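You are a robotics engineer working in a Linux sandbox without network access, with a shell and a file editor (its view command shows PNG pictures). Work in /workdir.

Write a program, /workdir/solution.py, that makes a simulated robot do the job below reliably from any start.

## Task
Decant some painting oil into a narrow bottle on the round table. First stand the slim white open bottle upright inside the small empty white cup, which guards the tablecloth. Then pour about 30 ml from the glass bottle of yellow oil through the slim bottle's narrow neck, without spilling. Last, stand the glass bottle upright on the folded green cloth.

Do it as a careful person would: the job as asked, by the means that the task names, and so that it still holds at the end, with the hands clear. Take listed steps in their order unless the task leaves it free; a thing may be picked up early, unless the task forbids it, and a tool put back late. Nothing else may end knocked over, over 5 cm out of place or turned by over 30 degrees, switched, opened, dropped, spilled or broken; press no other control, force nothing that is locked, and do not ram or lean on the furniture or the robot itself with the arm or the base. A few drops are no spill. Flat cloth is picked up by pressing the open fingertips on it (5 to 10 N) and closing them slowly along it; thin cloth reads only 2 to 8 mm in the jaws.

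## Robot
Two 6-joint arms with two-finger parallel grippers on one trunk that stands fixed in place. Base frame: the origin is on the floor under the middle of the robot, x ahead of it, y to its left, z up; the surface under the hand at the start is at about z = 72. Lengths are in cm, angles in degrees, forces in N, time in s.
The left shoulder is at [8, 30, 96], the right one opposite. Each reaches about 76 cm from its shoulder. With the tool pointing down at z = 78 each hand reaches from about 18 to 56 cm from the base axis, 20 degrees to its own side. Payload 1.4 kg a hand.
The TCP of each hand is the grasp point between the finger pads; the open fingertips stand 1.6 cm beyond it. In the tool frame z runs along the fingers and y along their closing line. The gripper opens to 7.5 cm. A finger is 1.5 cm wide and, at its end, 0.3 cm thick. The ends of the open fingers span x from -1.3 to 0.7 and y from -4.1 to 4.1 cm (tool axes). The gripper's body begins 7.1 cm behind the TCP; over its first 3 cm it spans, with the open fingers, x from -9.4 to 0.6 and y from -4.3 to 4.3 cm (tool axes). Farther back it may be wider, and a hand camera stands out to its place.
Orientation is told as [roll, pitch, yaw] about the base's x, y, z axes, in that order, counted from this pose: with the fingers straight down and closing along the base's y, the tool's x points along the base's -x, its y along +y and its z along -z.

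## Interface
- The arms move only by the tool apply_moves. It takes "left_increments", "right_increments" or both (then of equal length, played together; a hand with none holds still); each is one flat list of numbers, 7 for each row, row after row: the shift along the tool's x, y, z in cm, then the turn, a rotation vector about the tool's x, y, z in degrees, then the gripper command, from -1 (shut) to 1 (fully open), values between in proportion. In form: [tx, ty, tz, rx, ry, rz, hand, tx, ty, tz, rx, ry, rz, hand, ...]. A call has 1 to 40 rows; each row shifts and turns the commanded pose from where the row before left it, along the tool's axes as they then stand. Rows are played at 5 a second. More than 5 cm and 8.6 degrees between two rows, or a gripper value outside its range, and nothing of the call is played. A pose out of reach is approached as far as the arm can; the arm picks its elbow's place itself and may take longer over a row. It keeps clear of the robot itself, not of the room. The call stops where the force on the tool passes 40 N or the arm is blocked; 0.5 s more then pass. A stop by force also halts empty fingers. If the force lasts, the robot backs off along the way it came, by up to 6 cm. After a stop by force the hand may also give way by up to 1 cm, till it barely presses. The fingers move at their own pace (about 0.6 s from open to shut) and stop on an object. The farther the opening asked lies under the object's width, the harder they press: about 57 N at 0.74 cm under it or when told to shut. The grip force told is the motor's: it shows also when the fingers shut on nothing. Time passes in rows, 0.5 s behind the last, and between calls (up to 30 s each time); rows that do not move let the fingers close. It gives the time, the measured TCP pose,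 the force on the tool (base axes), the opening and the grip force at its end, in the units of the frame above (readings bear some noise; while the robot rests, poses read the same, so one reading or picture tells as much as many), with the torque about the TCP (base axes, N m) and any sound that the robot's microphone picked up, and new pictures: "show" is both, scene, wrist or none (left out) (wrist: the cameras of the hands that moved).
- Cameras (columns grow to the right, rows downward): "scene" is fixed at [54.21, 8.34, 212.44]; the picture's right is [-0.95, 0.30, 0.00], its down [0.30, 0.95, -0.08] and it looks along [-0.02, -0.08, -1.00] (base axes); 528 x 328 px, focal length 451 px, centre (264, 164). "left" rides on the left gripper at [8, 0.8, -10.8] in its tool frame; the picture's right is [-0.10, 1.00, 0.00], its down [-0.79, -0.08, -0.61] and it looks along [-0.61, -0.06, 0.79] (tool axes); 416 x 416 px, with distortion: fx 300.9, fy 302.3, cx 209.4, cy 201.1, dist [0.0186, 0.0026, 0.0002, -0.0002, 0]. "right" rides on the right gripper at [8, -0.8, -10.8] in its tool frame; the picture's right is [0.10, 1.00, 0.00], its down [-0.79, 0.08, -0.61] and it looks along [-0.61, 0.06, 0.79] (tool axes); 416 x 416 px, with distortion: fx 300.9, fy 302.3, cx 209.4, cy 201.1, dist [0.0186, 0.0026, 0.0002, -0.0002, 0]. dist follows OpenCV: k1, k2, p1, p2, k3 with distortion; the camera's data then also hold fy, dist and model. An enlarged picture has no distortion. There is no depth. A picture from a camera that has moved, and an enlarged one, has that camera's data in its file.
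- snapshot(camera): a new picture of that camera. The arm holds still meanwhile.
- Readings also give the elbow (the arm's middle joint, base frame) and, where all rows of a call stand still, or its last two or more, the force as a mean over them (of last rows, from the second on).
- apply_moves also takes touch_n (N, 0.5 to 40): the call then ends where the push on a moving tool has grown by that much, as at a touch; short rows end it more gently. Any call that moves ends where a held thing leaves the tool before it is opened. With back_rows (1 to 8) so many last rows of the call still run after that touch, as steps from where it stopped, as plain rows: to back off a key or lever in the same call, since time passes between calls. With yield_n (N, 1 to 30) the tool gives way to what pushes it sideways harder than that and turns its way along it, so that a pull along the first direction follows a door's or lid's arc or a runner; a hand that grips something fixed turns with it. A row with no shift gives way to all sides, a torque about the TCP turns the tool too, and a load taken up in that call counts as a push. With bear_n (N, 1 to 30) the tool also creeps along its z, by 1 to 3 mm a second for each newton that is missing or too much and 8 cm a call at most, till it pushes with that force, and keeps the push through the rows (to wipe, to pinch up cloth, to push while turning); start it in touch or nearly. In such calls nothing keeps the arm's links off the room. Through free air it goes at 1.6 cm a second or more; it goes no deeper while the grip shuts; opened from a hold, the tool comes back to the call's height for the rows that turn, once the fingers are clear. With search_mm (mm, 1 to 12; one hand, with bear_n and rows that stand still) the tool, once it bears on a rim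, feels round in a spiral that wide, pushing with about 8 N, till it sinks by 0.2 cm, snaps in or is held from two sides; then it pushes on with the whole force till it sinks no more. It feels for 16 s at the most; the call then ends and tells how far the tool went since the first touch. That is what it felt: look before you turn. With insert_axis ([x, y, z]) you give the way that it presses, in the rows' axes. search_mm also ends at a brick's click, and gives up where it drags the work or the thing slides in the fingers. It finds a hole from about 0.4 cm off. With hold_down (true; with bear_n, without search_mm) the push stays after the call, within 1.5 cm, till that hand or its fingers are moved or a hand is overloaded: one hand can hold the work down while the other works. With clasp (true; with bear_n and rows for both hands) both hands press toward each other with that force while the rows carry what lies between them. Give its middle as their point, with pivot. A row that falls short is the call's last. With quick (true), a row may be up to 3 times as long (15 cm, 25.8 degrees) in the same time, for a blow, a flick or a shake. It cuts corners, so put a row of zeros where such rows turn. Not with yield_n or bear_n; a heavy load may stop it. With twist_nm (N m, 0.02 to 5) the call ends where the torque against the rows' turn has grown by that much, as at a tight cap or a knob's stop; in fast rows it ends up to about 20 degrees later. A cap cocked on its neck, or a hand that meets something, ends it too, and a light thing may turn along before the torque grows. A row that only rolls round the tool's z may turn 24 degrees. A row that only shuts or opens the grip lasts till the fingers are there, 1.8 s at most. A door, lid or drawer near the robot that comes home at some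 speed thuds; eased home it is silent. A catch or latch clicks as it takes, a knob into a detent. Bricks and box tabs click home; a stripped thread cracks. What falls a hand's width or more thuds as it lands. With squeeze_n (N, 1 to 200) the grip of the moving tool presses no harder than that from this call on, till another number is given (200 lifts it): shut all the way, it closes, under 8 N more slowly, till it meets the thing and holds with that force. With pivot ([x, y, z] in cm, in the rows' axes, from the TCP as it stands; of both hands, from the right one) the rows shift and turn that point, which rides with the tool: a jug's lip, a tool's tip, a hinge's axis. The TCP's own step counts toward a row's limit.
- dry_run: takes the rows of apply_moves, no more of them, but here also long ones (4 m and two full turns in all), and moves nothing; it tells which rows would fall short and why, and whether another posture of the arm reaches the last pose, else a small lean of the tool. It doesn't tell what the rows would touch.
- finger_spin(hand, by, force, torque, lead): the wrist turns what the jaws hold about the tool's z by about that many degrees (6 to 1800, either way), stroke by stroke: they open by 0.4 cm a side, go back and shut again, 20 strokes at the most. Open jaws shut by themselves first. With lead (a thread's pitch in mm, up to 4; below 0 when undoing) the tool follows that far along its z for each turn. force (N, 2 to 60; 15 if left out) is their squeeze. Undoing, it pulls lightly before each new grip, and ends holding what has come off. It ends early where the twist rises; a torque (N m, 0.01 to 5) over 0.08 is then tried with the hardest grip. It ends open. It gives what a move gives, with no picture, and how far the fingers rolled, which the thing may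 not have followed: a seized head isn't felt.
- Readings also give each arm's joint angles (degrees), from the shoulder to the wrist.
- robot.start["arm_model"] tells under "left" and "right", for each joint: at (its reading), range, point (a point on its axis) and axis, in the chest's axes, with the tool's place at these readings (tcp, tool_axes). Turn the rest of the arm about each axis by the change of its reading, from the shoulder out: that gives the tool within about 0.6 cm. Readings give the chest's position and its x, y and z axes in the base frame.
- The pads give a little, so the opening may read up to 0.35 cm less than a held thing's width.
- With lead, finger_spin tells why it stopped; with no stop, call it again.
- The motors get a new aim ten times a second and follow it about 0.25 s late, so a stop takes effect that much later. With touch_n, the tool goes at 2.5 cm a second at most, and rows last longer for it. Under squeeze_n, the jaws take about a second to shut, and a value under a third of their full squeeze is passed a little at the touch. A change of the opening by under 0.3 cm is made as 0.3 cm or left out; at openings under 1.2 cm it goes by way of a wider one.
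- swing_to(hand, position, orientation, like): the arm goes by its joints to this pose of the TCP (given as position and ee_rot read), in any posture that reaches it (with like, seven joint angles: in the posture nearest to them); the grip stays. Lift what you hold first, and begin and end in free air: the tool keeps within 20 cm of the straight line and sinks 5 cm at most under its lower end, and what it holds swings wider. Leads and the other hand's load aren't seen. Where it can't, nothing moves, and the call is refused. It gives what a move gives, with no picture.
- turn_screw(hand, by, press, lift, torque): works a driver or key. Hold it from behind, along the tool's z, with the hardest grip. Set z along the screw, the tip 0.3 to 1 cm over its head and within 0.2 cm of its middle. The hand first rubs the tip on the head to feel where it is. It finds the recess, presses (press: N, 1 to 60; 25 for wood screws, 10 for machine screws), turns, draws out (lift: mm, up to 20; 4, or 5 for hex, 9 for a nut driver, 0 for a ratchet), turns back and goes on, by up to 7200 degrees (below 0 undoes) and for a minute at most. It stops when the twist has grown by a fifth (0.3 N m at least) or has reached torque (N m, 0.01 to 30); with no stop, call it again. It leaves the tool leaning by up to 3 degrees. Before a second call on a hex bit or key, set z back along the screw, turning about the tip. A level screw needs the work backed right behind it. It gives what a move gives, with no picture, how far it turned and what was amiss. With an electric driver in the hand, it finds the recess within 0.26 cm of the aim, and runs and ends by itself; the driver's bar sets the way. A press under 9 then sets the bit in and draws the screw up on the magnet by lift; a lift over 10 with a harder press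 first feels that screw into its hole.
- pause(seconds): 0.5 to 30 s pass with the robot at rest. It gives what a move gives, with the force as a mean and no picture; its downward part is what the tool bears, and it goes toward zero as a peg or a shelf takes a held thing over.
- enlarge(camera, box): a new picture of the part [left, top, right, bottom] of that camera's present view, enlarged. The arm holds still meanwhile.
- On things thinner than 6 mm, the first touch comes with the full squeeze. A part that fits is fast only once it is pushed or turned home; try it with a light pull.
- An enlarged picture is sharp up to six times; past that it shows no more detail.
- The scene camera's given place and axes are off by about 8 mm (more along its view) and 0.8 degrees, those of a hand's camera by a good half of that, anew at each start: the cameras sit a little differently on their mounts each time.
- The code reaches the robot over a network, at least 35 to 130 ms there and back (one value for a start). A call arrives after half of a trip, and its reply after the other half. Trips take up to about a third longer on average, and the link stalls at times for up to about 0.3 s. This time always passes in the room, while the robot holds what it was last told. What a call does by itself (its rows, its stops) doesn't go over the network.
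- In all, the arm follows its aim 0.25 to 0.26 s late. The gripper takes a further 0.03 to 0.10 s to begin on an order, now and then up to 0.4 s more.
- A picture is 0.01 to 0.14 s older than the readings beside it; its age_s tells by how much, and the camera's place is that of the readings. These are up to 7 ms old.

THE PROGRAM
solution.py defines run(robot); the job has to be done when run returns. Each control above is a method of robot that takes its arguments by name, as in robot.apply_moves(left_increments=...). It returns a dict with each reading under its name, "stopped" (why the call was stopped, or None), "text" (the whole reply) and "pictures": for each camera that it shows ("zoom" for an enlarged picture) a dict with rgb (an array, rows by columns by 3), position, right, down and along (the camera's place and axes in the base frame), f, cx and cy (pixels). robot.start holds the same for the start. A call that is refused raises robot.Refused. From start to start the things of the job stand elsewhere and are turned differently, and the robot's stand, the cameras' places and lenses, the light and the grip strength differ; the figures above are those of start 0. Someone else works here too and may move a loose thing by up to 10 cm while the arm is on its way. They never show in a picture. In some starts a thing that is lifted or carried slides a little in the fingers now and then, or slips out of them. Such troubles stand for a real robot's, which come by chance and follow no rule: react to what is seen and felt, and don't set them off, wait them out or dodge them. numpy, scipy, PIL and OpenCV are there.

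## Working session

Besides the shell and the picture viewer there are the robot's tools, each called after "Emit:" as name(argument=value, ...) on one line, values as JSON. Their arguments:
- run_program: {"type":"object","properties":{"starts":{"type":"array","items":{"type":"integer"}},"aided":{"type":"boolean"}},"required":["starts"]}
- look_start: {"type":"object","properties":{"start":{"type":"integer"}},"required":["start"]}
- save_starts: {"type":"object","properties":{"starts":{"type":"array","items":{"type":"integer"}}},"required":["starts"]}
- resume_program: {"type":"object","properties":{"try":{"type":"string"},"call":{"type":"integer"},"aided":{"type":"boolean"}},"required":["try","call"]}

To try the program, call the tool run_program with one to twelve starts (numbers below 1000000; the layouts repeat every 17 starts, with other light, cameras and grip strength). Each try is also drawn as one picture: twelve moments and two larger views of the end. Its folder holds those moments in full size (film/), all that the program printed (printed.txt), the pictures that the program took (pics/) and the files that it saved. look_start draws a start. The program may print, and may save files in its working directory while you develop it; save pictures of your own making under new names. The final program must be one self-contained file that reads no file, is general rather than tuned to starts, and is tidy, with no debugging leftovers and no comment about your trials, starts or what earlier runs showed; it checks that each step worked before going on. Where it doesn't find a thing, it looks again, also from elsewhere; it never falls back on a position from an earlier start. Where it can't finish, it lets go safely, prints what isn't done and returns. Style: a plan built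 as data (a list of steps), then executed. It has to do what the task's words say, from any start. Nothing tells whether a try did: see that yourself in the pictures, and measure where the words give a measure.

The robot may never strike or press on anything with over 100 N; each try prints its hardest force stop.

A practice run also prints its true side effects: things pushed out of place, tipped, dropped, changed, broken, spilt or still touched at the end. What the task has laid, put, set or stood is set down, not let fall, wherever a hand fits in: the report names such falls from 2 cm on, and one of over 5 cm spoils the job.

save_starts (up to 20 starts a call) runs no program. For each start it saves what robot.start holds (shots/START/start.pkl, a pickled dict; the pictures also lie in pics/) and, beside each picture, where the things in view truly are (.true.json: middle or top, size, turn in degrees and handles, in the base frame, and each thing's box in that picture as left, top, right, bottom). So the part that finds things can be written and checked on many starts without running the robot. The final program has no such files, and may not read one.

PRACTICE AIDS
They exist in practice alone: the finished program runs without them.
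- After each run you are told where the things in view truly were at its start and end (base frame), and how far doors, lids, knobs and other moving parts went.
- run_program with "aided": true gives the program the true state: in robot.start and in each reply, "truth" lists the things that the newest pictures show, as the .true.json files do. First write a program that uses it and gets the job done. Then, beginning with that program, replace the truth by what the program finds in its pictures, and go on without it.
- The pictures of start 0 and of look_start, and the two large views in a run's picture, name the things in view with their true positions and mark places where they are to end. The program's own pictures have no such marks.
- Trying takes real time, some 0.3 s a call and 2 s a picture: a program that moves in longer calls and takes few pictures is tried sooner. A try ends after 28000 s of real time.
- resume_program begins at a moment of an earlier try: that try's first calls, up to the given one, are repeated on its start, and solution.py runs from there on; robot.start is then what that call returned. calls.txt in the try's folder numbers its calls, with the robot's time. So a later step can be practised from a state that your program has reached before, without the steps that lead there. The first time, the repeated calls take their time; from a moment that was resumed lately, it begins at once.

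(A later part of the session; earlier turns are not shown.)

View /workdir/runs/020_start4/film.png

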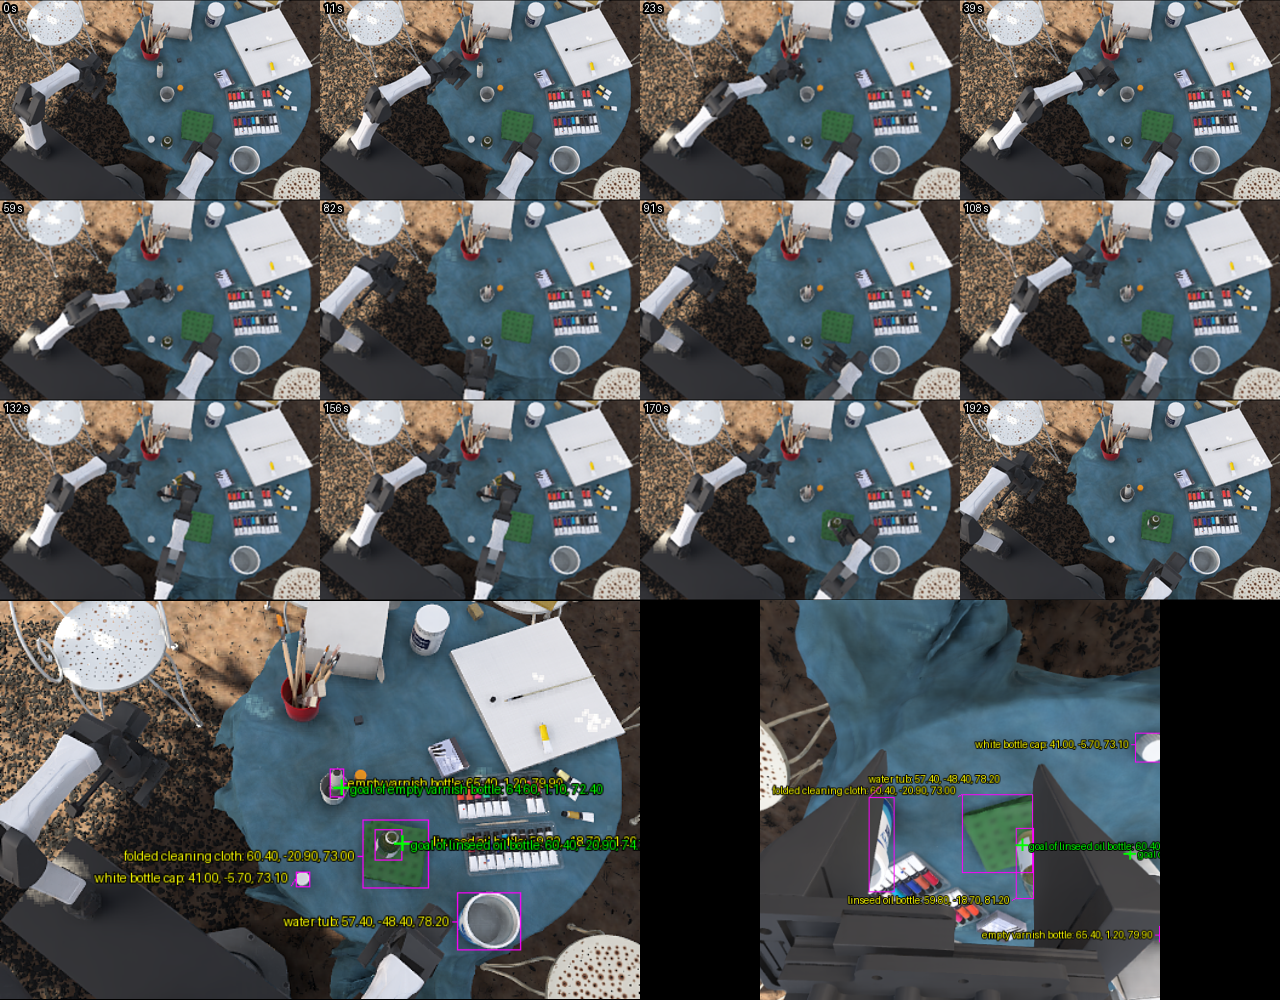

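```bash
cd /workdir/dev; awk '$1>=19 && $1<=33' ../runs/020_start0/trace.txt | cut -c1-150; awk '$1>=108 && $1<=119' ../runs/020_start4/trace.txt | cut -c1-150; awk '$1>=72 && $1<=100' ../runs/020_start4/trace.txt | grep "AIM\| r " | cut -c1-150
```

```text
19 t50 l 10 at [59.1 11.3 86.2] err [-0.07  0.03  0.03] dq [-0.  -0.1  0.1  0.1  0.1 -0. ] sl 29 op 2.89
20 t50   inhand true-own [0.01 0.31 0.44] tilt 0 own 0
20 t50   flanks q 0.94 foot [-0.16  0.16  0.  ] d [ 0.04  0.21 -0.  ]
20 t50   see RIM sc 1.00 q 1.00 (1.00 1.00) d [ 0.37 -0.03  0.06] lean [ 0.2 -0.1 -0. ] true-place [-0.18 -0.02  0.11]
21 t52 l 2 at [59.5 11.1 86.2] err [-0.05 -0.04  0.06] dq [-0.1 -0.1  0.1  0.   0.3 -0.1] sl 28 op 2.89
22 t52   inhand true-own [-0.08  0.22  0.51] tilt 0 own 0
22 t52   flanks q 0.96 foot [-0.2  0.1  0. ] d [ 0.04  0.14 -0.  ]
22 t52   see RIM sc 1.00 q 1.00 (1.00 1.00) d [ 0.04  0.09 -0.03] lean [ 0.2 -0.1 -0. ] true-place [-0.22 -0.11  0.14]
23 t54 l 4 at [59.5 11.1 83.1] err [-0.06 -0.1  -0.23] dq [-0.1  0.2  0.1 -0.2 -0.   0.1] sl 30 op 2.89
24 t56 l 2 at [59.6 11.1 83. ] err [-0.   -0.05  0.09] dq [-0.  -0.1  0.  -0.  -0.1 -0. ] sl 30 op 2.89
25 t57 l 3 at [59.4 11.2 82.5] err [-0.14  0.01  0.01] dq [ 0.  -0.2  0.3  0.  -0.2  0. ] sl 30 op 2.89
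26 t59 l 2 at [59.5 11.2 82.3] err [-0.08  0.04  0.14] dq [ 0.1 -0.3  0.2  0.1 -0.2 -0. ] sl 30 op 2.89
27 t60 l 2 at [59.5 11.1 81.8] err [-0.05 -0.05  0.11] dq [-0.  -0.2  0.   0.1 -0.1 -0. ] sl 30 op 2.89
28 t62 l 2 at [59.8 11.  81.8] err [ 0.25 -0.14  0.5 ] dq [-0.  -0.4 -0.  -0.5 -0.  -0.1] sl 30 op 2.89
29 t63 l 2 at [60.  11.  81.8] err [ 0.41 -0.18  0.88] dq [ 0.  -0.7 -0.3 -0.4 -0.2 -0. ] sl 30 op 2.89
30 t65 l 3 at [60.  11.  81.8] err [ 0.   -0.02  0.02] dq [-0. -0. -0.  0.  0. -0.] sl 30 op 2.89
32 t70 l 9 at [58.2 11.8 91.9] err [ 0.12 -0.03  0.02] dq [-0.   0.2 -0.3 -0.   0.2 -0.1] sl 29 op 7.46
32 t70 ## see that it stands upright
33 t73 l 9 at [50.8 21.2 87.2] err [ 0.05 -0.06  0.09] dq [ 0.1 -0.1  0.1 -0.2 -0.4 -0.1] sl 34 op 7.46
108 t159 watch 0.40 0.59 cup [64.7  1.4]e[-0.1 -0.3] gree [ 59.7 -21.5]e[0.7 0.6]
109 t167 r 30 at [ 59.7 -20.4  88.5] err [ 0.18 -0.15  0.16] dq [-0.1 -0.4  0.2 -0.6 -0.5  0.2] sl 14 op 5.62
110 t167   inhand true-own [-0.77 -0.5  -1.1 ] tilt 4 own 1
110 t167 CLOTH 0.36 [ 0.94  0.24 -9.26] true [  1.1  -1.1 -14.3]
111 t167   inhand true-own [-0.77 -0.5  -1.1 ] tilt 4 own 1
111 t167   see COLLAR sc 0.39 q 0.97 (0.97 0.97) d [-0.05 -0.03 -0.33] lean [ 0. -0.  0.] 
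111 t167 SLID oil bottle [-0.04  0.05  0.33] 0.05
112 t170 r 8 at [ 59.5 -20.1  82.6] err [-0.03  0.14 -0.13] dq [ 0.1 -0.2  0.8 -1.   0.3  0.4] sl 15 op 5.62
113 t171 r 3 at [ 59.6 -20.3  82.6] err [ 0.08 -0.02  0.27] dq [-0.  -0.1 -0.3  0.3  0.2 -0. ] sl 15 op 5.62
114 t173 r 3 at [ 59.8 -20.2  82.5] err [0.31 0.1  0.62] dq [ 0.1 -0.2 -0.8  0.2  0.4  0.3] sl 15 op 5.62
115 t174 r 3 at [ 59.8 -20.3  82.5] err [ 0.25 -0.05  1.04] dq [-0.2 -0.3 -1.   1.   1.3 -0.3] sl 15 op 5.62
116 t176 r 3 at [ 59.8 -20.4  82.5] err [ 0.02 -0.12 -0.03] dq [-0.1  0.1 -0.1  0.1 -0.1 -0. ] sl 15 op 5.62
117 t178 MOVED linseed oil bottle [ 59.4 -19.7  81.4] -> [ 59.8 -18.7  81.2] tilt 0
118 t180 r 9 at [ 59.5 -22.7  92.4] err [ 0.08 -0.17 -0.07] dq [-0.1  0.2 -0.3  0.1 -0.2  0.1] sl 10 op 7.49
119 t180   see OIL sc 0.70 q 0.85 (0.85 0.13) d [0.19 1.2  0.03] lean [-0.1 -0.3 -0. ] true-place [-0.15  0.63 -0.98]
119 t180 ## take the hands clear
72 t135 r 2 at [72.4 -2.6 88.3] err [ 0.13  0.04 -0.06] dq [-0.   0.4 -0.9  0.5  0.  -0.2] sl 18 op 5.62
73 t135 AIM gap [-0.59 -0.05  1.19] tilt 74.2 mouth [65.55  1.   87.88] true [-0.59 -0.33  1.34] tilt 73
75 t137 r 2 at [72.3 -2.6 88.2] err [ 0.08 -0.03 -0.37] dq [ 0.   0.5 -0.4  0.1 -0.2  0.1] sl 18 op 5.62
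76 t137 AIM gap [-0.55 -0.04  0.85] tilt 76.1 mouth [65.54  1.01 87.88] true [-0.47 -0.32  0.99] tilt 75
78 t139 r 1 at [72.2 -2.6 88.2] err [-0.09 -0.04 -0.51] dq [-0.   0.3  0.   0.2  0.1 -0.1] sl 18 op 5.62
79 t139 AIM gap [-0.43  0.1   0.74] tilt 76.9 mouth [65.52  1.05 87.87] true [-0.34 -0.09  0.87] tilt 76
81 t141 r 1 at [72.2 -2.4 88.6] err [-0.04  0.12 -0.18] dq [ 0.1  0.2  0.1 -0.3 -0.2  0.1] sl 19 op 5.62
82 t141 AIM gap [-0.39 -0.04  1.01] tilt 77.9 mouth [65.51  1.1  87.88] true [-0.32 -0.32  1.27] tilt 76
84 t142 r 1 at [72.2 -2.5 88.7] err [ 0.01  0.01 -0.1 ] dq [ 0.   0.2 -0.1 -0.2 -0.  -0.1] sl 19 op 5.62
85 t142 AIM gap [-0.42 -0.05  1.07] tilt 78.6 mouth [65.52  1.05 87.89] true [-0.32 -0.31  1.34] tilt 77
87 t144 r 1 at [72.  -2.6 88.8] err [-0.2  -0.04 -0.11] dq [ 0.1 -0.4  1.  -0.3 -0.2  0.2] sl 19 op 5.62
88 t144 AIM gap [-0.3   0.13  1.15] tilt 78.8 mouth [65.53  1.06 87.86] true [-0.24 -0.07  1.44] tilt 77
90 t146 r 1 at [72.3 -2.6 89.3] err [ 0.08 -0.06  0.38] dq [-0.1 -0.3 -0.1  0.3 -0.   0.1] sl 19 op 5.62
91 t146 AIM gap [-0.53 -0.03  1.53] tilt 79.7 mouth [65.52  1.03 87.91] true [-0.45 -0.29  1.71] tilt 78
93 t147 r 1 at [72.4 -2.5 89.5] err [0.11 0.05 0.45] dq [ 0.  -0.1 -0.1 -0.6 -0.2  0. ] sl 19 op 5.62
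94 t147 AIM gap [-0.46 -0.11  1.63] tilt 80.8 mouth [65.56  0.99 87.86] true [-0.39 -0.37  1.89] tilt 79
96 t149 r 1 at [72.3 -2.6 88.9] err [-0.02  0.05 -0.16] dq [ 0.1  0.1 -0.1  0.3 -0.1 -0.1] sl 19 op 5.62
97 t149 AIM gap [-0.42 -0.03  1.01] tilt 80.8 mouth [65.56  1.   87.89] true [-0.35 -0.24  1.19] tilt 79
99 t151 r 1 at [72.3 -2.6 89.1] err [ 0.01  0.01 -0.1 ] dq [-0.   0.1 -0.2  0.2  0.1 -0.1] sl 19 op 5.62
100 t151 AIM gap [-0.48  0.02  1.09] tilt 81.5 mouth [65.54  1.03 87.9 ] true [-0.44 -0.28  1.26] tilt 80
```

```bash
cd /workdir; ls; ls dev dev/parts; wc -l dev/parts/*.py; cat solution.py; cat dev/build.sh
```

```text
dev
pics
runs
shots
solution.py
start0
dev:
__pycache__
brief.py
build.sh
draw.py
e1.py
e2.py
e3.py
e4.py
e5.py
e6.py
e7.py
fr.py
grid.py
gz.py
harness.py
kin.py
m.png
m1.png
mont.py
multi.py
ov0.png
ov1.png
ov2.png
overview.py
parts
parts_v1
prog.py
prog_v1.py
rb.py
rect.py
replay.py
scan.py
show.py
sim.py
t_arm.py
t_band.py
t_cloth.py
t_clut.py
t_col.py
t_crop.py
t_fing.py
t_gauge.py
t_harness.py
t_pour.py
t_put.py
t_reach.py
t_scene.py
vol.py

dev/parts:
a_geometry.py
b_things.py
c_vision.py
d_arm.py
e_table.py
f_pour.py
g_job.py
  116 dev/parts/a_geometry.py
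  162 dev/parts/b_things.py
  149 dev/parts/c_vision.py
  224 dev/parts/d_arm.py
  215 dev/parts/e_table.py
  193 dev/parts/f_pour.py
  273 dev/parts/g_job.py
 1332 total
import sys
sys.path.insert(0,'/workdir/dev')
from harness import run
#!/bin/bash
cd /workdir/dev; cat parts/*.py > prog.py
```

```bash
cd /workdir/dev; cat parts/a_geometry.py parts/b_things.py parts/c_vision.py
```

```text
"""Stand the slim bottle in the cup, pour 30 ml of oil into it, stand the oil bottle on the cloth.

Lengths are in cm, angles in degrees and volumes in ml; places are in the robot's base frame.
"""
import math
from collections import Counter
from dataclasses import dataclass
from itertools import product
from typing import Callable, NamedTuple

import cv2
import numpy as np
from scipy import ndimage
from scipy.spatial.distance import cdist

X, Y, UP = np.eye(3)
TABLE = 72.0
DOSE = 30.0


class Trouble(Exception):
    """Something did not go as it should have."""


class OutOfReach(Trouble):
    """The arm has no posture for what is asked."""


# ---------------------------------------------------------------- geometry

def unit(v):
    return v / (np.linalg.norm(v, axis=-1, keepdims=True) + 1e-12)


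def sin(angle):
    return math.sin(math.radians(angle))


def cos(angle):
    return math.cos(math.radians(angle))


def heading(angle):
    return np.array([cos(angle), sin(angle), 0.0])


def bearing(v):
    return math.degrees(math.atan2(v[1], v[0]))


def elevation(v):
    return math.degrees(math.atan2(v[2], math.hypot(v[0], v[1])))


def apart(a, b):
    """Level distance between places."""
    return np.hypot(a[..., 0] - b[0], a[..., 1] - b[1])


def turn(vector):
    return cv2.Rodrigues(np.radians(np.asarray(vector, float)))[0]


def turn_vector(matrix):
    return np.degrees(cv2.Rodrigues(matrix)[0].ravel())


def ramp(value, low, high):
    return np.clip((value - low) / (high - low), 0, 1)


class Pose:
    """A place p with axes R. A thing's pose has its origin at the foot and z along its axis."""

    def __init__(self, p=(0, 0, 0), R=np.eye(3)):
        self.p, self.R = np.asarray(p, float), R

    def __matmul__(self, other):
        if isinstance(other, Pose):
            return Pose(self @ other.p, self.R @ other.R)
        return self.p + other @ self.R.T

    def inverse(self):
        return Pose(-self.p @ self.R, self.R.T)

    def moved(self, shift):
        return Pose(self.p + shift, self.R)

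    def turned(self, vector, pivot):
        R = turn(vector)
        return Pose(pivot + R @ (self.p - pivot), R @ self.R)

    def at(self, height):
        return self.p + height * self.R[:, 2]

    @property
    def tilt(self):
        return math.degrees(math.acos(np.clip(self.R[2, 2], -1, 1)))

    def angle_to(self, other):
        return np.linalg.norm(turn_vector(self.R.T @ other.R))

    def path_to(self, other, stride, swing):
        """Poses on the straight way to another one, at most stride cm and swing degrees apart."""
        shift, vector = other.p - self.p, turn_vector(self.R.T @ other.R)
        n = int(max(np.linalg.norm(shift) / stride, np.linalg.norm(vector) / swing)) + 1
        return [Pose(self.p + shift * k / n, self.R @ turn(vector * k / n)) for k in range(1, n + 1)]


def backed(pose, distance):
    return pose.moved(-distance * pose.R[:, 2])


def hand_axes(yaw, pitch, roll=0.0):
    """Tool axes with the fingers raised by pitch from straight down, toward the heading yaw."""
    return turn(yaw * UP) @ turn(-pitch * Y) @ turn(roll * X) @ np.diag([-1.0, 1.0, -1.0])


# ---------------------------------------------------------------- shapes

class Side(NamedTuple):
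    """The two flanks of a cone's section, from radius r0 at height h0 to r1 at h1."""
    r0: float
    h0: float
    r1: float
    h1: float
    weight: float = 1.0

    def trace(self, eye):
        n = max(2, round((self.h1 - self.h0) / 0.45))
        share = np.tile((np.arange(n) + 0.5) / n, 2)
        r, h = self.r0 + share * (self.r1 - self.r0), self.h0 + share * (self.h1 - self.h0)
        slope = (self.r1 - self.r0) / (self.h1 - self.h0)
        graze = (r + slope * (eye[:, 2:] - h)) / (np.hypot(eye[:, :1], eye[:, 1:2]) + 1e-6)
        angle = np.arctan2(eye[:, 1:2], eye[:, :1]) + np.repeat([1, -1], n) * np.arccos(np.clip(graze, -1, 1))
        radial = np.stack([np.cos(angle), np.sin(angle), 0 * angle], -1)
        points = r[:, None] * radial + h[:, None] * UP
        along = (UP + slope * radial) * (self.h1 - self.h0) / n
        return points, along, radial - slope * UP, self.weight * (np.abs(graze) < 1)


class Ring(NamedTuple):
    """A circle: the 'top' or 'foot' edge of a solid, the 'upper' or 'lower' edge of a band,
    the edge of a 'hole', or a 'flat' circle."""
    r: float
    h: float
    kind: str
    weight: float = 1.0

    def trace(self, eye):
        n = 36
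        angle = np.arange(n) * 2 * np.pi / n
        radial = np.stack([np.cos(angle), np.sin(angle), 0 * angle], -1)
        facing = eye @ radial.T > self.r
        rise = np.repeat((eye[:, 2:] - self.h) / (np.hypot(eye[:, :1], eye[:, 1:2]) + 1e-6), n, 1)
        seen, outward = {
            "top": (facing != (rise > 0), radial + UP),
            "foot": (facing == (rise > 0), radial - UP),
            "upper": (facing, UP),
            "lower": (facing, -UP),
            "hole": (rise > 0.3, -radial),
            "flat": (rise > 0, radial),
        }[self.kind]
        along = np.cross(UP, radial) * 2 * np.pi * self.r / n
        spread = np.zeros((len(eye), n, 1))
        return spread + self.r * radial + self.h * UP, spread + along, spread + outward, self.weight * seen


class Crease(NamedTuple):
    """A straight edge, with a direction that leads out of the body."""
    start: tuple
    end: tuple
    outward: tuple

    def trace(self, eye):
        n = 12
        along = np.subtract(self.end, self.start) / n
        spread = np.zeros((len(eye), n, 1))
        points = spread + self.start + (np.arange(n)[:, None] + 0.5) * along
        return points, spread + along, spread + self.outward, np.ones((len(eye), n))


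class Shape(NamedTuple):
    """Edges, and the profile (radius, height) of the body that may lie before or behind them."""
    edges: tuple
    profile: tuple = ()

    def outline(self, eye):
        """For eyes in the thing's own frame: points on the edges, their outward normals square
        to the line of sight, and the visible length of edge that each point stands for."""
        traces = []
        for edge in self.edges:
            points, along, outward, weight = edge.trace(eye)
            across = np.cross(unit(points - eye[:, None]), along)
            normals = unit(across) * np.sign(np.sum(across * outward, -1, keepdims=True))
            length = weight * np.linalg.norm(across, axis=-1)
            if self.profile and getattr(edge, "kind", "") != "hole":
                length = length * self._misses_body(eye[:, None], points + 0.1 * normals - eye[:, None])
            traces.append((points, normals, length))
        return (np.concatenate(part, 1) for part in zip(*traces))

    def _misses_body(self, eye, rays):
        radii, heights = zip(*self.profile)
        nearest = -np.sum(eye[..., :2] * rays[..., :2], -1) / (np.sum(rays[..., :2] ** 2, -1) + 1e-9)
        clear = True
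        for share in [nearest] + [(h - eye[..., 2]) / (rays[..., 2] + 1e-9) for h in heights]:
            x, y, h = np.moveaxis(eye + share[..., None] * rays, -1, 0)
            clear = clear & (np.hypot(x, y) > np.interp(h.round(4), heights, radii, left=-1, right=-1))
        return clear


class Cue(NamedTuple):
    """A colour map is high at depths inside a shape's outline and lower, by full, at beyond outside it."""
    colour: str
    shape: Shape
    depths: tuple
    beyond: float = None
    full: float = 1.0


# ---------------------------------------------------------------- the things

@dataclass(frozen=True, eq=False)
class Thing:
    """A round thing: cues to search it by, the score that counts as found, and a shape to measure it by."""
    name: str
    radius: float
    height: float
    cues: tuple
    enough: float
    shape: Shape = None
    colour: str = "light"
    mass: float = 0.0
    squeeze: float = 0.0
    grip_height: float = 0.0


SLIM_HEIGHT, OIL_HEIGHT, COLLAR_HEIGHT, CUP_FLOOR = 15.0, 14.3, 12.1, 0.4
SLIM_PROFILE = ((1.42, 0.05), (1.47, 7.5), (1.47, 10.0), (1.47, 12.0), (1.06, 13.0), (1.06, SLIM_HEIGHT))
SLIM_HOLE = (Ring(0.93, SLIM_HEIGHT, "hole"),)
SLIM_UPPER = (Side(1.5, 7.5, 1.48, 12.0), Ring(1.47, 12.0, "top"), Side(1.47, 12.0, 1.06, 13.0),
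              Side(1.06, 13.0, 1.06, SLIM_HEIGHT), Ring(1.06, SLIM_HEIGHT, "top"))
SLIM_WHOLE = (Ring(1.42, 0.05, "foot"), Side(1.48, 0.2, 1.5, 7.5)) + SLIM_UPPER
SLIM_FLANKS = Shape((Side(1.48, 0.5, 1.5, 8.0),))
CUP_SHAPE = Shape((Ring(2.85, 0.05, "foot"), Side(2.9, 0.2, 3.65, 7.0), Ring(3.65, 7.0, "top")),
                  ((2.85, 0.05), (3.65, 7.0)))
RIM_SHAPE = Shape((Side(3.38, 4.5, 3.65, 7.0), Ring(3.65, 7.0, "top")), ((1.8, 0.0), (1.8, 20.0)))
COLLAR_EDGE = (Ring(1.48, 11.82, "foot"), Ring(1.48, 12.35, "top", 0.5))
COLLAR_BAND = (Ring(1.48, 11.82, "lower"), Ring(1.24, 12.45, "upper"))
LABEL = (Ring(2.9, 1.6, "lower", 0.4), Side(2.9, 1.6, 2.9, 7.4, 0.4), Ring(2.9, 7.4, "upper", 0.4))
OIL_BODY = Shape((Ring(2.75, 0.4, "foot"), Side(2.85, 0.4, 2.85, 7.6), Ring(2.8, 7.6, "top")),
                 ((2.75, 0.4), (2.8, 7.6)))

SLIM = Thing("slim bottle", 1.5, SLIM_HEIGHT,
             (Cue("white", Shape(SLIM_WHOLE, SLIM_PROFILE), (0.5,), 0.6),
              Cue("light", Shape(SLIM_HOLE), (0.15,), 0.6, 0.06)),
             0.5, Shape(SLIM_WHOLE + SLIM_HOLE, SLIM_PROFILE), mass=0.02, squeeze=20, grip_height=10.0)
NECK = Thing("slim bottle's neck", 1.5, SLIM_HEIGHT,
             (Cue("white", Shape(SLIM_UPPER, SLIM_PROFILE), (0.4,), 0.4),
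              Cue("light", Shape(SLIM_HOLE), (0.08,), 0.3, 0.1)),
             0.2, Shape(SLIM_UPPER + SLIM_HOLE, SLIM_PROFILE))
CUP = Thing("cup", 3.7, 7.0, (Cue("white", CUP_SHAPE, (0.4, 0.8, 2.0), 0.6),), 0.5, CUP_SHAPE)
RIM = Thing("cup's rim", 3.7, 7.0, (Cue("white", RIM_SHAPE, (0.15,), 0.4),), 0.8, RIM_SHAPE)
OIL = Thing("oil bottle", 2.9, OIL_HEIGHT,
            (Cue("solid", OIL_BODY, (0.6,), 0.7),
             Cue("oil", Shape((Ring(2.0, 7.5, "top"), Ring(2.0, 7.5, "foot"))), (0.0,), None, 0.5),
             Cue("light", Shape(COLLAR_EDGE), (0.12,), 0.4, 0.2)),
            0.3, Shape(COLLAR_EDGE + COLLAR_BAND[1:] + LABEL), mass=0.32, squeeze=200, grip_height=7.1)
COLLAR = Thing("oil bottle's collar", 2.9, OIL_HEIGHT,
               (Cue("plain", Shape(COLLAR_BAND), (0.12,), 0.0),), 0.6, Shape(COLLAR_EDGE + COLLAR_BAND[1:]))
BAND = Thing("oil bottle's collar", 2.9, OIL_HEIGHT,
             (Cue("grey", Shape(COLLAR_BAND), (0.1, 0.25)), Cue("broad", Shape(COLLAR_BAND), (0.07,), 0.07, 0.1)),
             0.8, Shape(COLLAR_BAND + (Side(1.48, 11.82, 1.48, 12.35),)), "broad")
CLOTH = Thing("green cloth", 11.0, 2.1,
              (Cue("green", Shape(tuple(Ring(r, 2.1, "flat") for r in (4, 7, 8))), (0.0,)),), 0.45)
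FINGERS = Shape(tuple(edge for s in (1, -1) for edge in (
    Crease((0.7, 4.09 * s, 0.0), (0.7, 5.25 * s, -3.5), (0, s, 0)),
    Crease((-1.3, 3.75 * s, 0.6), (-4.7, 4.09 * s, -2.0), (0, -s, 0)))))


# ---------------------------------------------------------------- pictures

class Sighting(NamedTuple):
    """seen is the pose as the camera has it; place is the foot's position with the camera's lean
    taken out; quality is the share of the outline that lies on edges."""
    seen: Pose
    place: np.ndarray
    quality: float


class View:
    """A picture with its camera and the colour maps that things are told by."""

    def __init__(self, picture, correction=Pose()):
        self.eye = correction @ np.array(picture["position"], float)
        self.axes = np.array([picture["right"], picture["down"], picture["along"]], float) @ correction.R.T
        self.focal = np.array([picture["f"], picture.get("fy", picture["f"])])
        self.centre = np.array([picture["cx"], picture["cy"]]) - 0.5
        self.bulge = picture.get("dist", (0.0,))[0]
        rgb = cv2.GaussianBlur(np.asarray(picture["rgb"], np.float32), (0, 0), 0.7) + 6
        r, g, b = cv2.split(rgb)
        self.size = np.array(r.shape[::-1])
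        low, high = np.minimum(np.minimum(r, g), b), np.maximum(np.maximum(r, g), b)
        cyan = (g + b - 2 * r) / (g + b + 2 * r)
        tablecloth = (cyan > 0.17) & (b > g)
        tint, shade = ((np.median(cyan[tablecloth]), np.median(r[tablecloth])) if tablecloth.mean() > 0.02
                       else (0.3, 60.0))
        solid = 1 - ramp(cyan / tint, 0.4, 0.7)
        white = ramp(low / shade, 1.05, 1.55) * ramp(low / high, 0.55, 0.7) * solid
        light = np.sqrt(low / 255)
        rough = ndimage.gaussian_gradient_magnitude(light, 1.0)
        broad = cv2.morphologyEx(light, cv2.MORPH_OPEN, cv2.getStructuringElement(cv2.MORPH_ELLIPSE, (9, 9)))
        self.maps = {
            "light": light,
            "broad": broad,
            "grey": ramp(low / high, 0.65, 0.8) * ramp(broad, 0.5, 0.62),
            "dark": 1 - np.sqrt(high / 255),
            "solid": solid,
            "white": white,
            "plain": ramp(low / high, 0.65, 0.8) * ramp(low, 60, 90) * (1 - ramp(rough, 0.004, 0.02)),
            "oil": ramp((g - b) / (g + b), -0.06, 0.02) * (1 - white) * solid,
            "amber": (r - b) / (r + b + 20),
            "green": ramp((g - np.maximum(r, b)) / g, 0.1, 0.22) - (1 - solid) * (b > g),
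        }

    def project(self, points):
        local = (points - self.eye) @ self.axes.T
        xy = local[..., :2] / np.maximum(local[..., 2:], 0.1)
        return self.centre + self.focal * xy * (1 + self.bulge * np.sum(xy * xy, -1, keepdims=True))

    def frame(self, point, half):
        """The box of pixels that shows half cm around a place."""
        size = round(2 * half * self.focal[0] / np.linalg.norm(point - self.eye))
        corner = np.clip(np.round(self.project(point) - size / 2), 0, self.size - size)
        return [int(v) for v in (*corner, *(corner + size))]

    def sample(self, image, points):
        """The image's values at these places; nan outside the picture."""
        uv = self.project(points)
        return ndimage.map_coordinates(image, [uv[..., 1], uv[..., 0]], order=1, cval=np.nan)

    def match(self, thing, feet, R=np.eye(3)):
        """How well (0 to 1) the thing would explain the picture with its foot at each of these places."""
        cell = np.linalg.norm(self.eye - feet.mean(0)) / 25
        eyes, index = np.unique(np.round((self.eye - feet) @ R / cell), axis=0, return_inverse=True)
        scores = np.ones(len(feet))
        for cue in thing.cues:
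            live = scores >= 0.3 * scores.max()
            outline = tuple(cue.shape.outline(cell * eyes))
            points, normals, length = (part[:, outline[2].any(0)][index[live]] for part in outline)
            points, normals = feet[live, None] + points @ R.T, normals @ R.T
            value = np.mean([self.sample(self.maps[cue.colour], points - d * normals) for d in cue.depths], 0)
            if cue.beyond is not None:
                value -= self.sample(self.maps[cue.colour], points + cue.beyond * normals)
            whole, shown = length.sum(1), np.sum(length * np.isfinite(value), 1)
            mean = np.nansum(length * np.clip(value / cue.full, -0.5, 1), 1) / np.maximum(shown, 0.7 * whole + 1e-6)
            scores[live] *= np.where(whole > 0, np.maximum(mean, 0.1), 1)
            scores[~live] = 0
        return scores

    def locate(self, thing, expected, pivot, spread, *axes):
        """Measure a thing where it is expected, and where a search on a grid around there finds it."""
        shifts = grid(np.zeros(3), *axes)
        scores = self.match(thing, expected.p + shifts, expected.R)
        reach = 1.5 * max(step for _, _, step in axes)
        found = self.fit(thing.shape, expected, pivot, spread, reach, shifts[scores.argmax()], thing.colour)
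        unmoved = self.fit(thing.shape, expected, pivot, spread, reach, 0.0, thing.colour)
        sighting = unmoved if unmoved.quality > found.quality + 0.05 else found
        if scores.max() < 0.3 * thing.enough or sighting.quality < 0.45:
            raise Trouble(f"the {thing.name} is not where it was expected")
        return sighting

    def fit(self, shape, expected, pivot, spread, reach, shift=0.0, colour="light"):
        """Pull an outline onto the picture's edges. The pose may shift from the expected one
        and lean about pivot; spread holds the likely size of each (x, y, z, lean)."""
        axis = np.concatenate([np.zeros(3), expected.R[:, 2]])
        prior = np.diag(np.array([*spread, spread[3], spread[3]], float) ** -2) + 1e4 * np.outer(axis, axis)
        state = np.concatenate([np.zeros(3) + shift, np.zeros(3)])
        pixel = np.linalg.norm(expected.at(10) - self.eye) / self.focal[0]
        fine = max(0.06, 1.5 * pixel)
        for span in np.geomspace(max(reach, 2 * fine), 2 * fine, 6):
            pose = expected.moved(state[:3]).turned(state[3:], pivot)
            points, normals, length = (a[0] for a in shape.outline((pose.inverse() @ self.eye)[None]))
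            points, normals = pose @ points, normals @ pose.R.T
            image = cv2.GaussianBlur(self.maps[colour], (0, 0), max(0.5, span / pixel / 10))
            gaps, strength = self._nearest_edges(image, points, normals, span)
            shown = np.sum(length * np.isfinite(gaps))
            gaps = np.nan_to_num(gaps)
            slopes = np.hstack([normals, np.radians(np.cross(points - pivot, normals))])
            change = np.zeros(6)
            for _ in range(6):
                agree = 1 / (1 + ((gaps - slopes @ change) / (0.3 * span)) ** 2) ** 2
                weighted = slopes.T * length * strength * agree / (0.5 * fine) ** 2
                change = np.linalg.solve(weighted @ slopes + prior, weighted @ gaps - prior @ state)
            state += change
        close = np.abs(gaps - slopes @ change) < fine
        quality = np.sum(length * strength * close) / max(shown, 0.4 * length.sum(), 1e-6)
        return Sighting(expected.moved(state[:3]).turned(state[3:], pivot), expected.p + state[:3], quality)

    def _nearest_edges(self, image, points, normals, span):
        """Along each normal: how far off the image falls most steeply, and how clearly (0 to 1)."""
        steps = np.linspace(-1.25, 1.25, 31) * span
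        values = self.sample(image, points[:, None] + steps[:, None] * normals[:, None])
        fall = np.nan_to_num(values[:, :-4] - values[:, 4:])
        fall = np.maximum(fall, -0.35 * fall)
        steps, rows = steps[2:-2], np.arange(len(points))
        peak = (fall[:, 1:-1] >= fall[:, :-2]) & (fall[:, 1:-1] > fall[:, 2:])
        merit = peak * np.sqrt(fall[:, 1:-1]) * np.exp(-0.5 * (steps[1:-1] / (0.8 * span)) ** 2)
        k = merit.argmax(1) + 1
        before, top, after = fall[rows, k - 1], fall[rows, k], fall[rows, k + 1]
        nudge = np.clip(0.5 * (after - before) / (2 * top - before - after + 1e-9), -0.5, 0.5)
        gaps = np.where(np.isfinite(values).all(1), steps[k] + nudge * (steps[1] - steps[0]), np.nan)
        return gaps, ramp(top, 0.008, 0.04) * (merit.max(1) > 0) * np.isfinite(gaps)


def grid(centre, *axes):
    """Places around centre; each axis is (direction, half width, step)."""
    places = np.array(centre, float)[None]
    for direction, half, step in axes:
        n = round(half / step)
        places = (places[:, None] + np.arange(-n, n + 1)[:, None] * step * direction).reshape(-1, 3)
    return places


def box(half, half_up, step):
    """The axes of a grid that lies square to the table."""
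    return (X, half, step), (Y, half, step), (UP, half_up, step)
```

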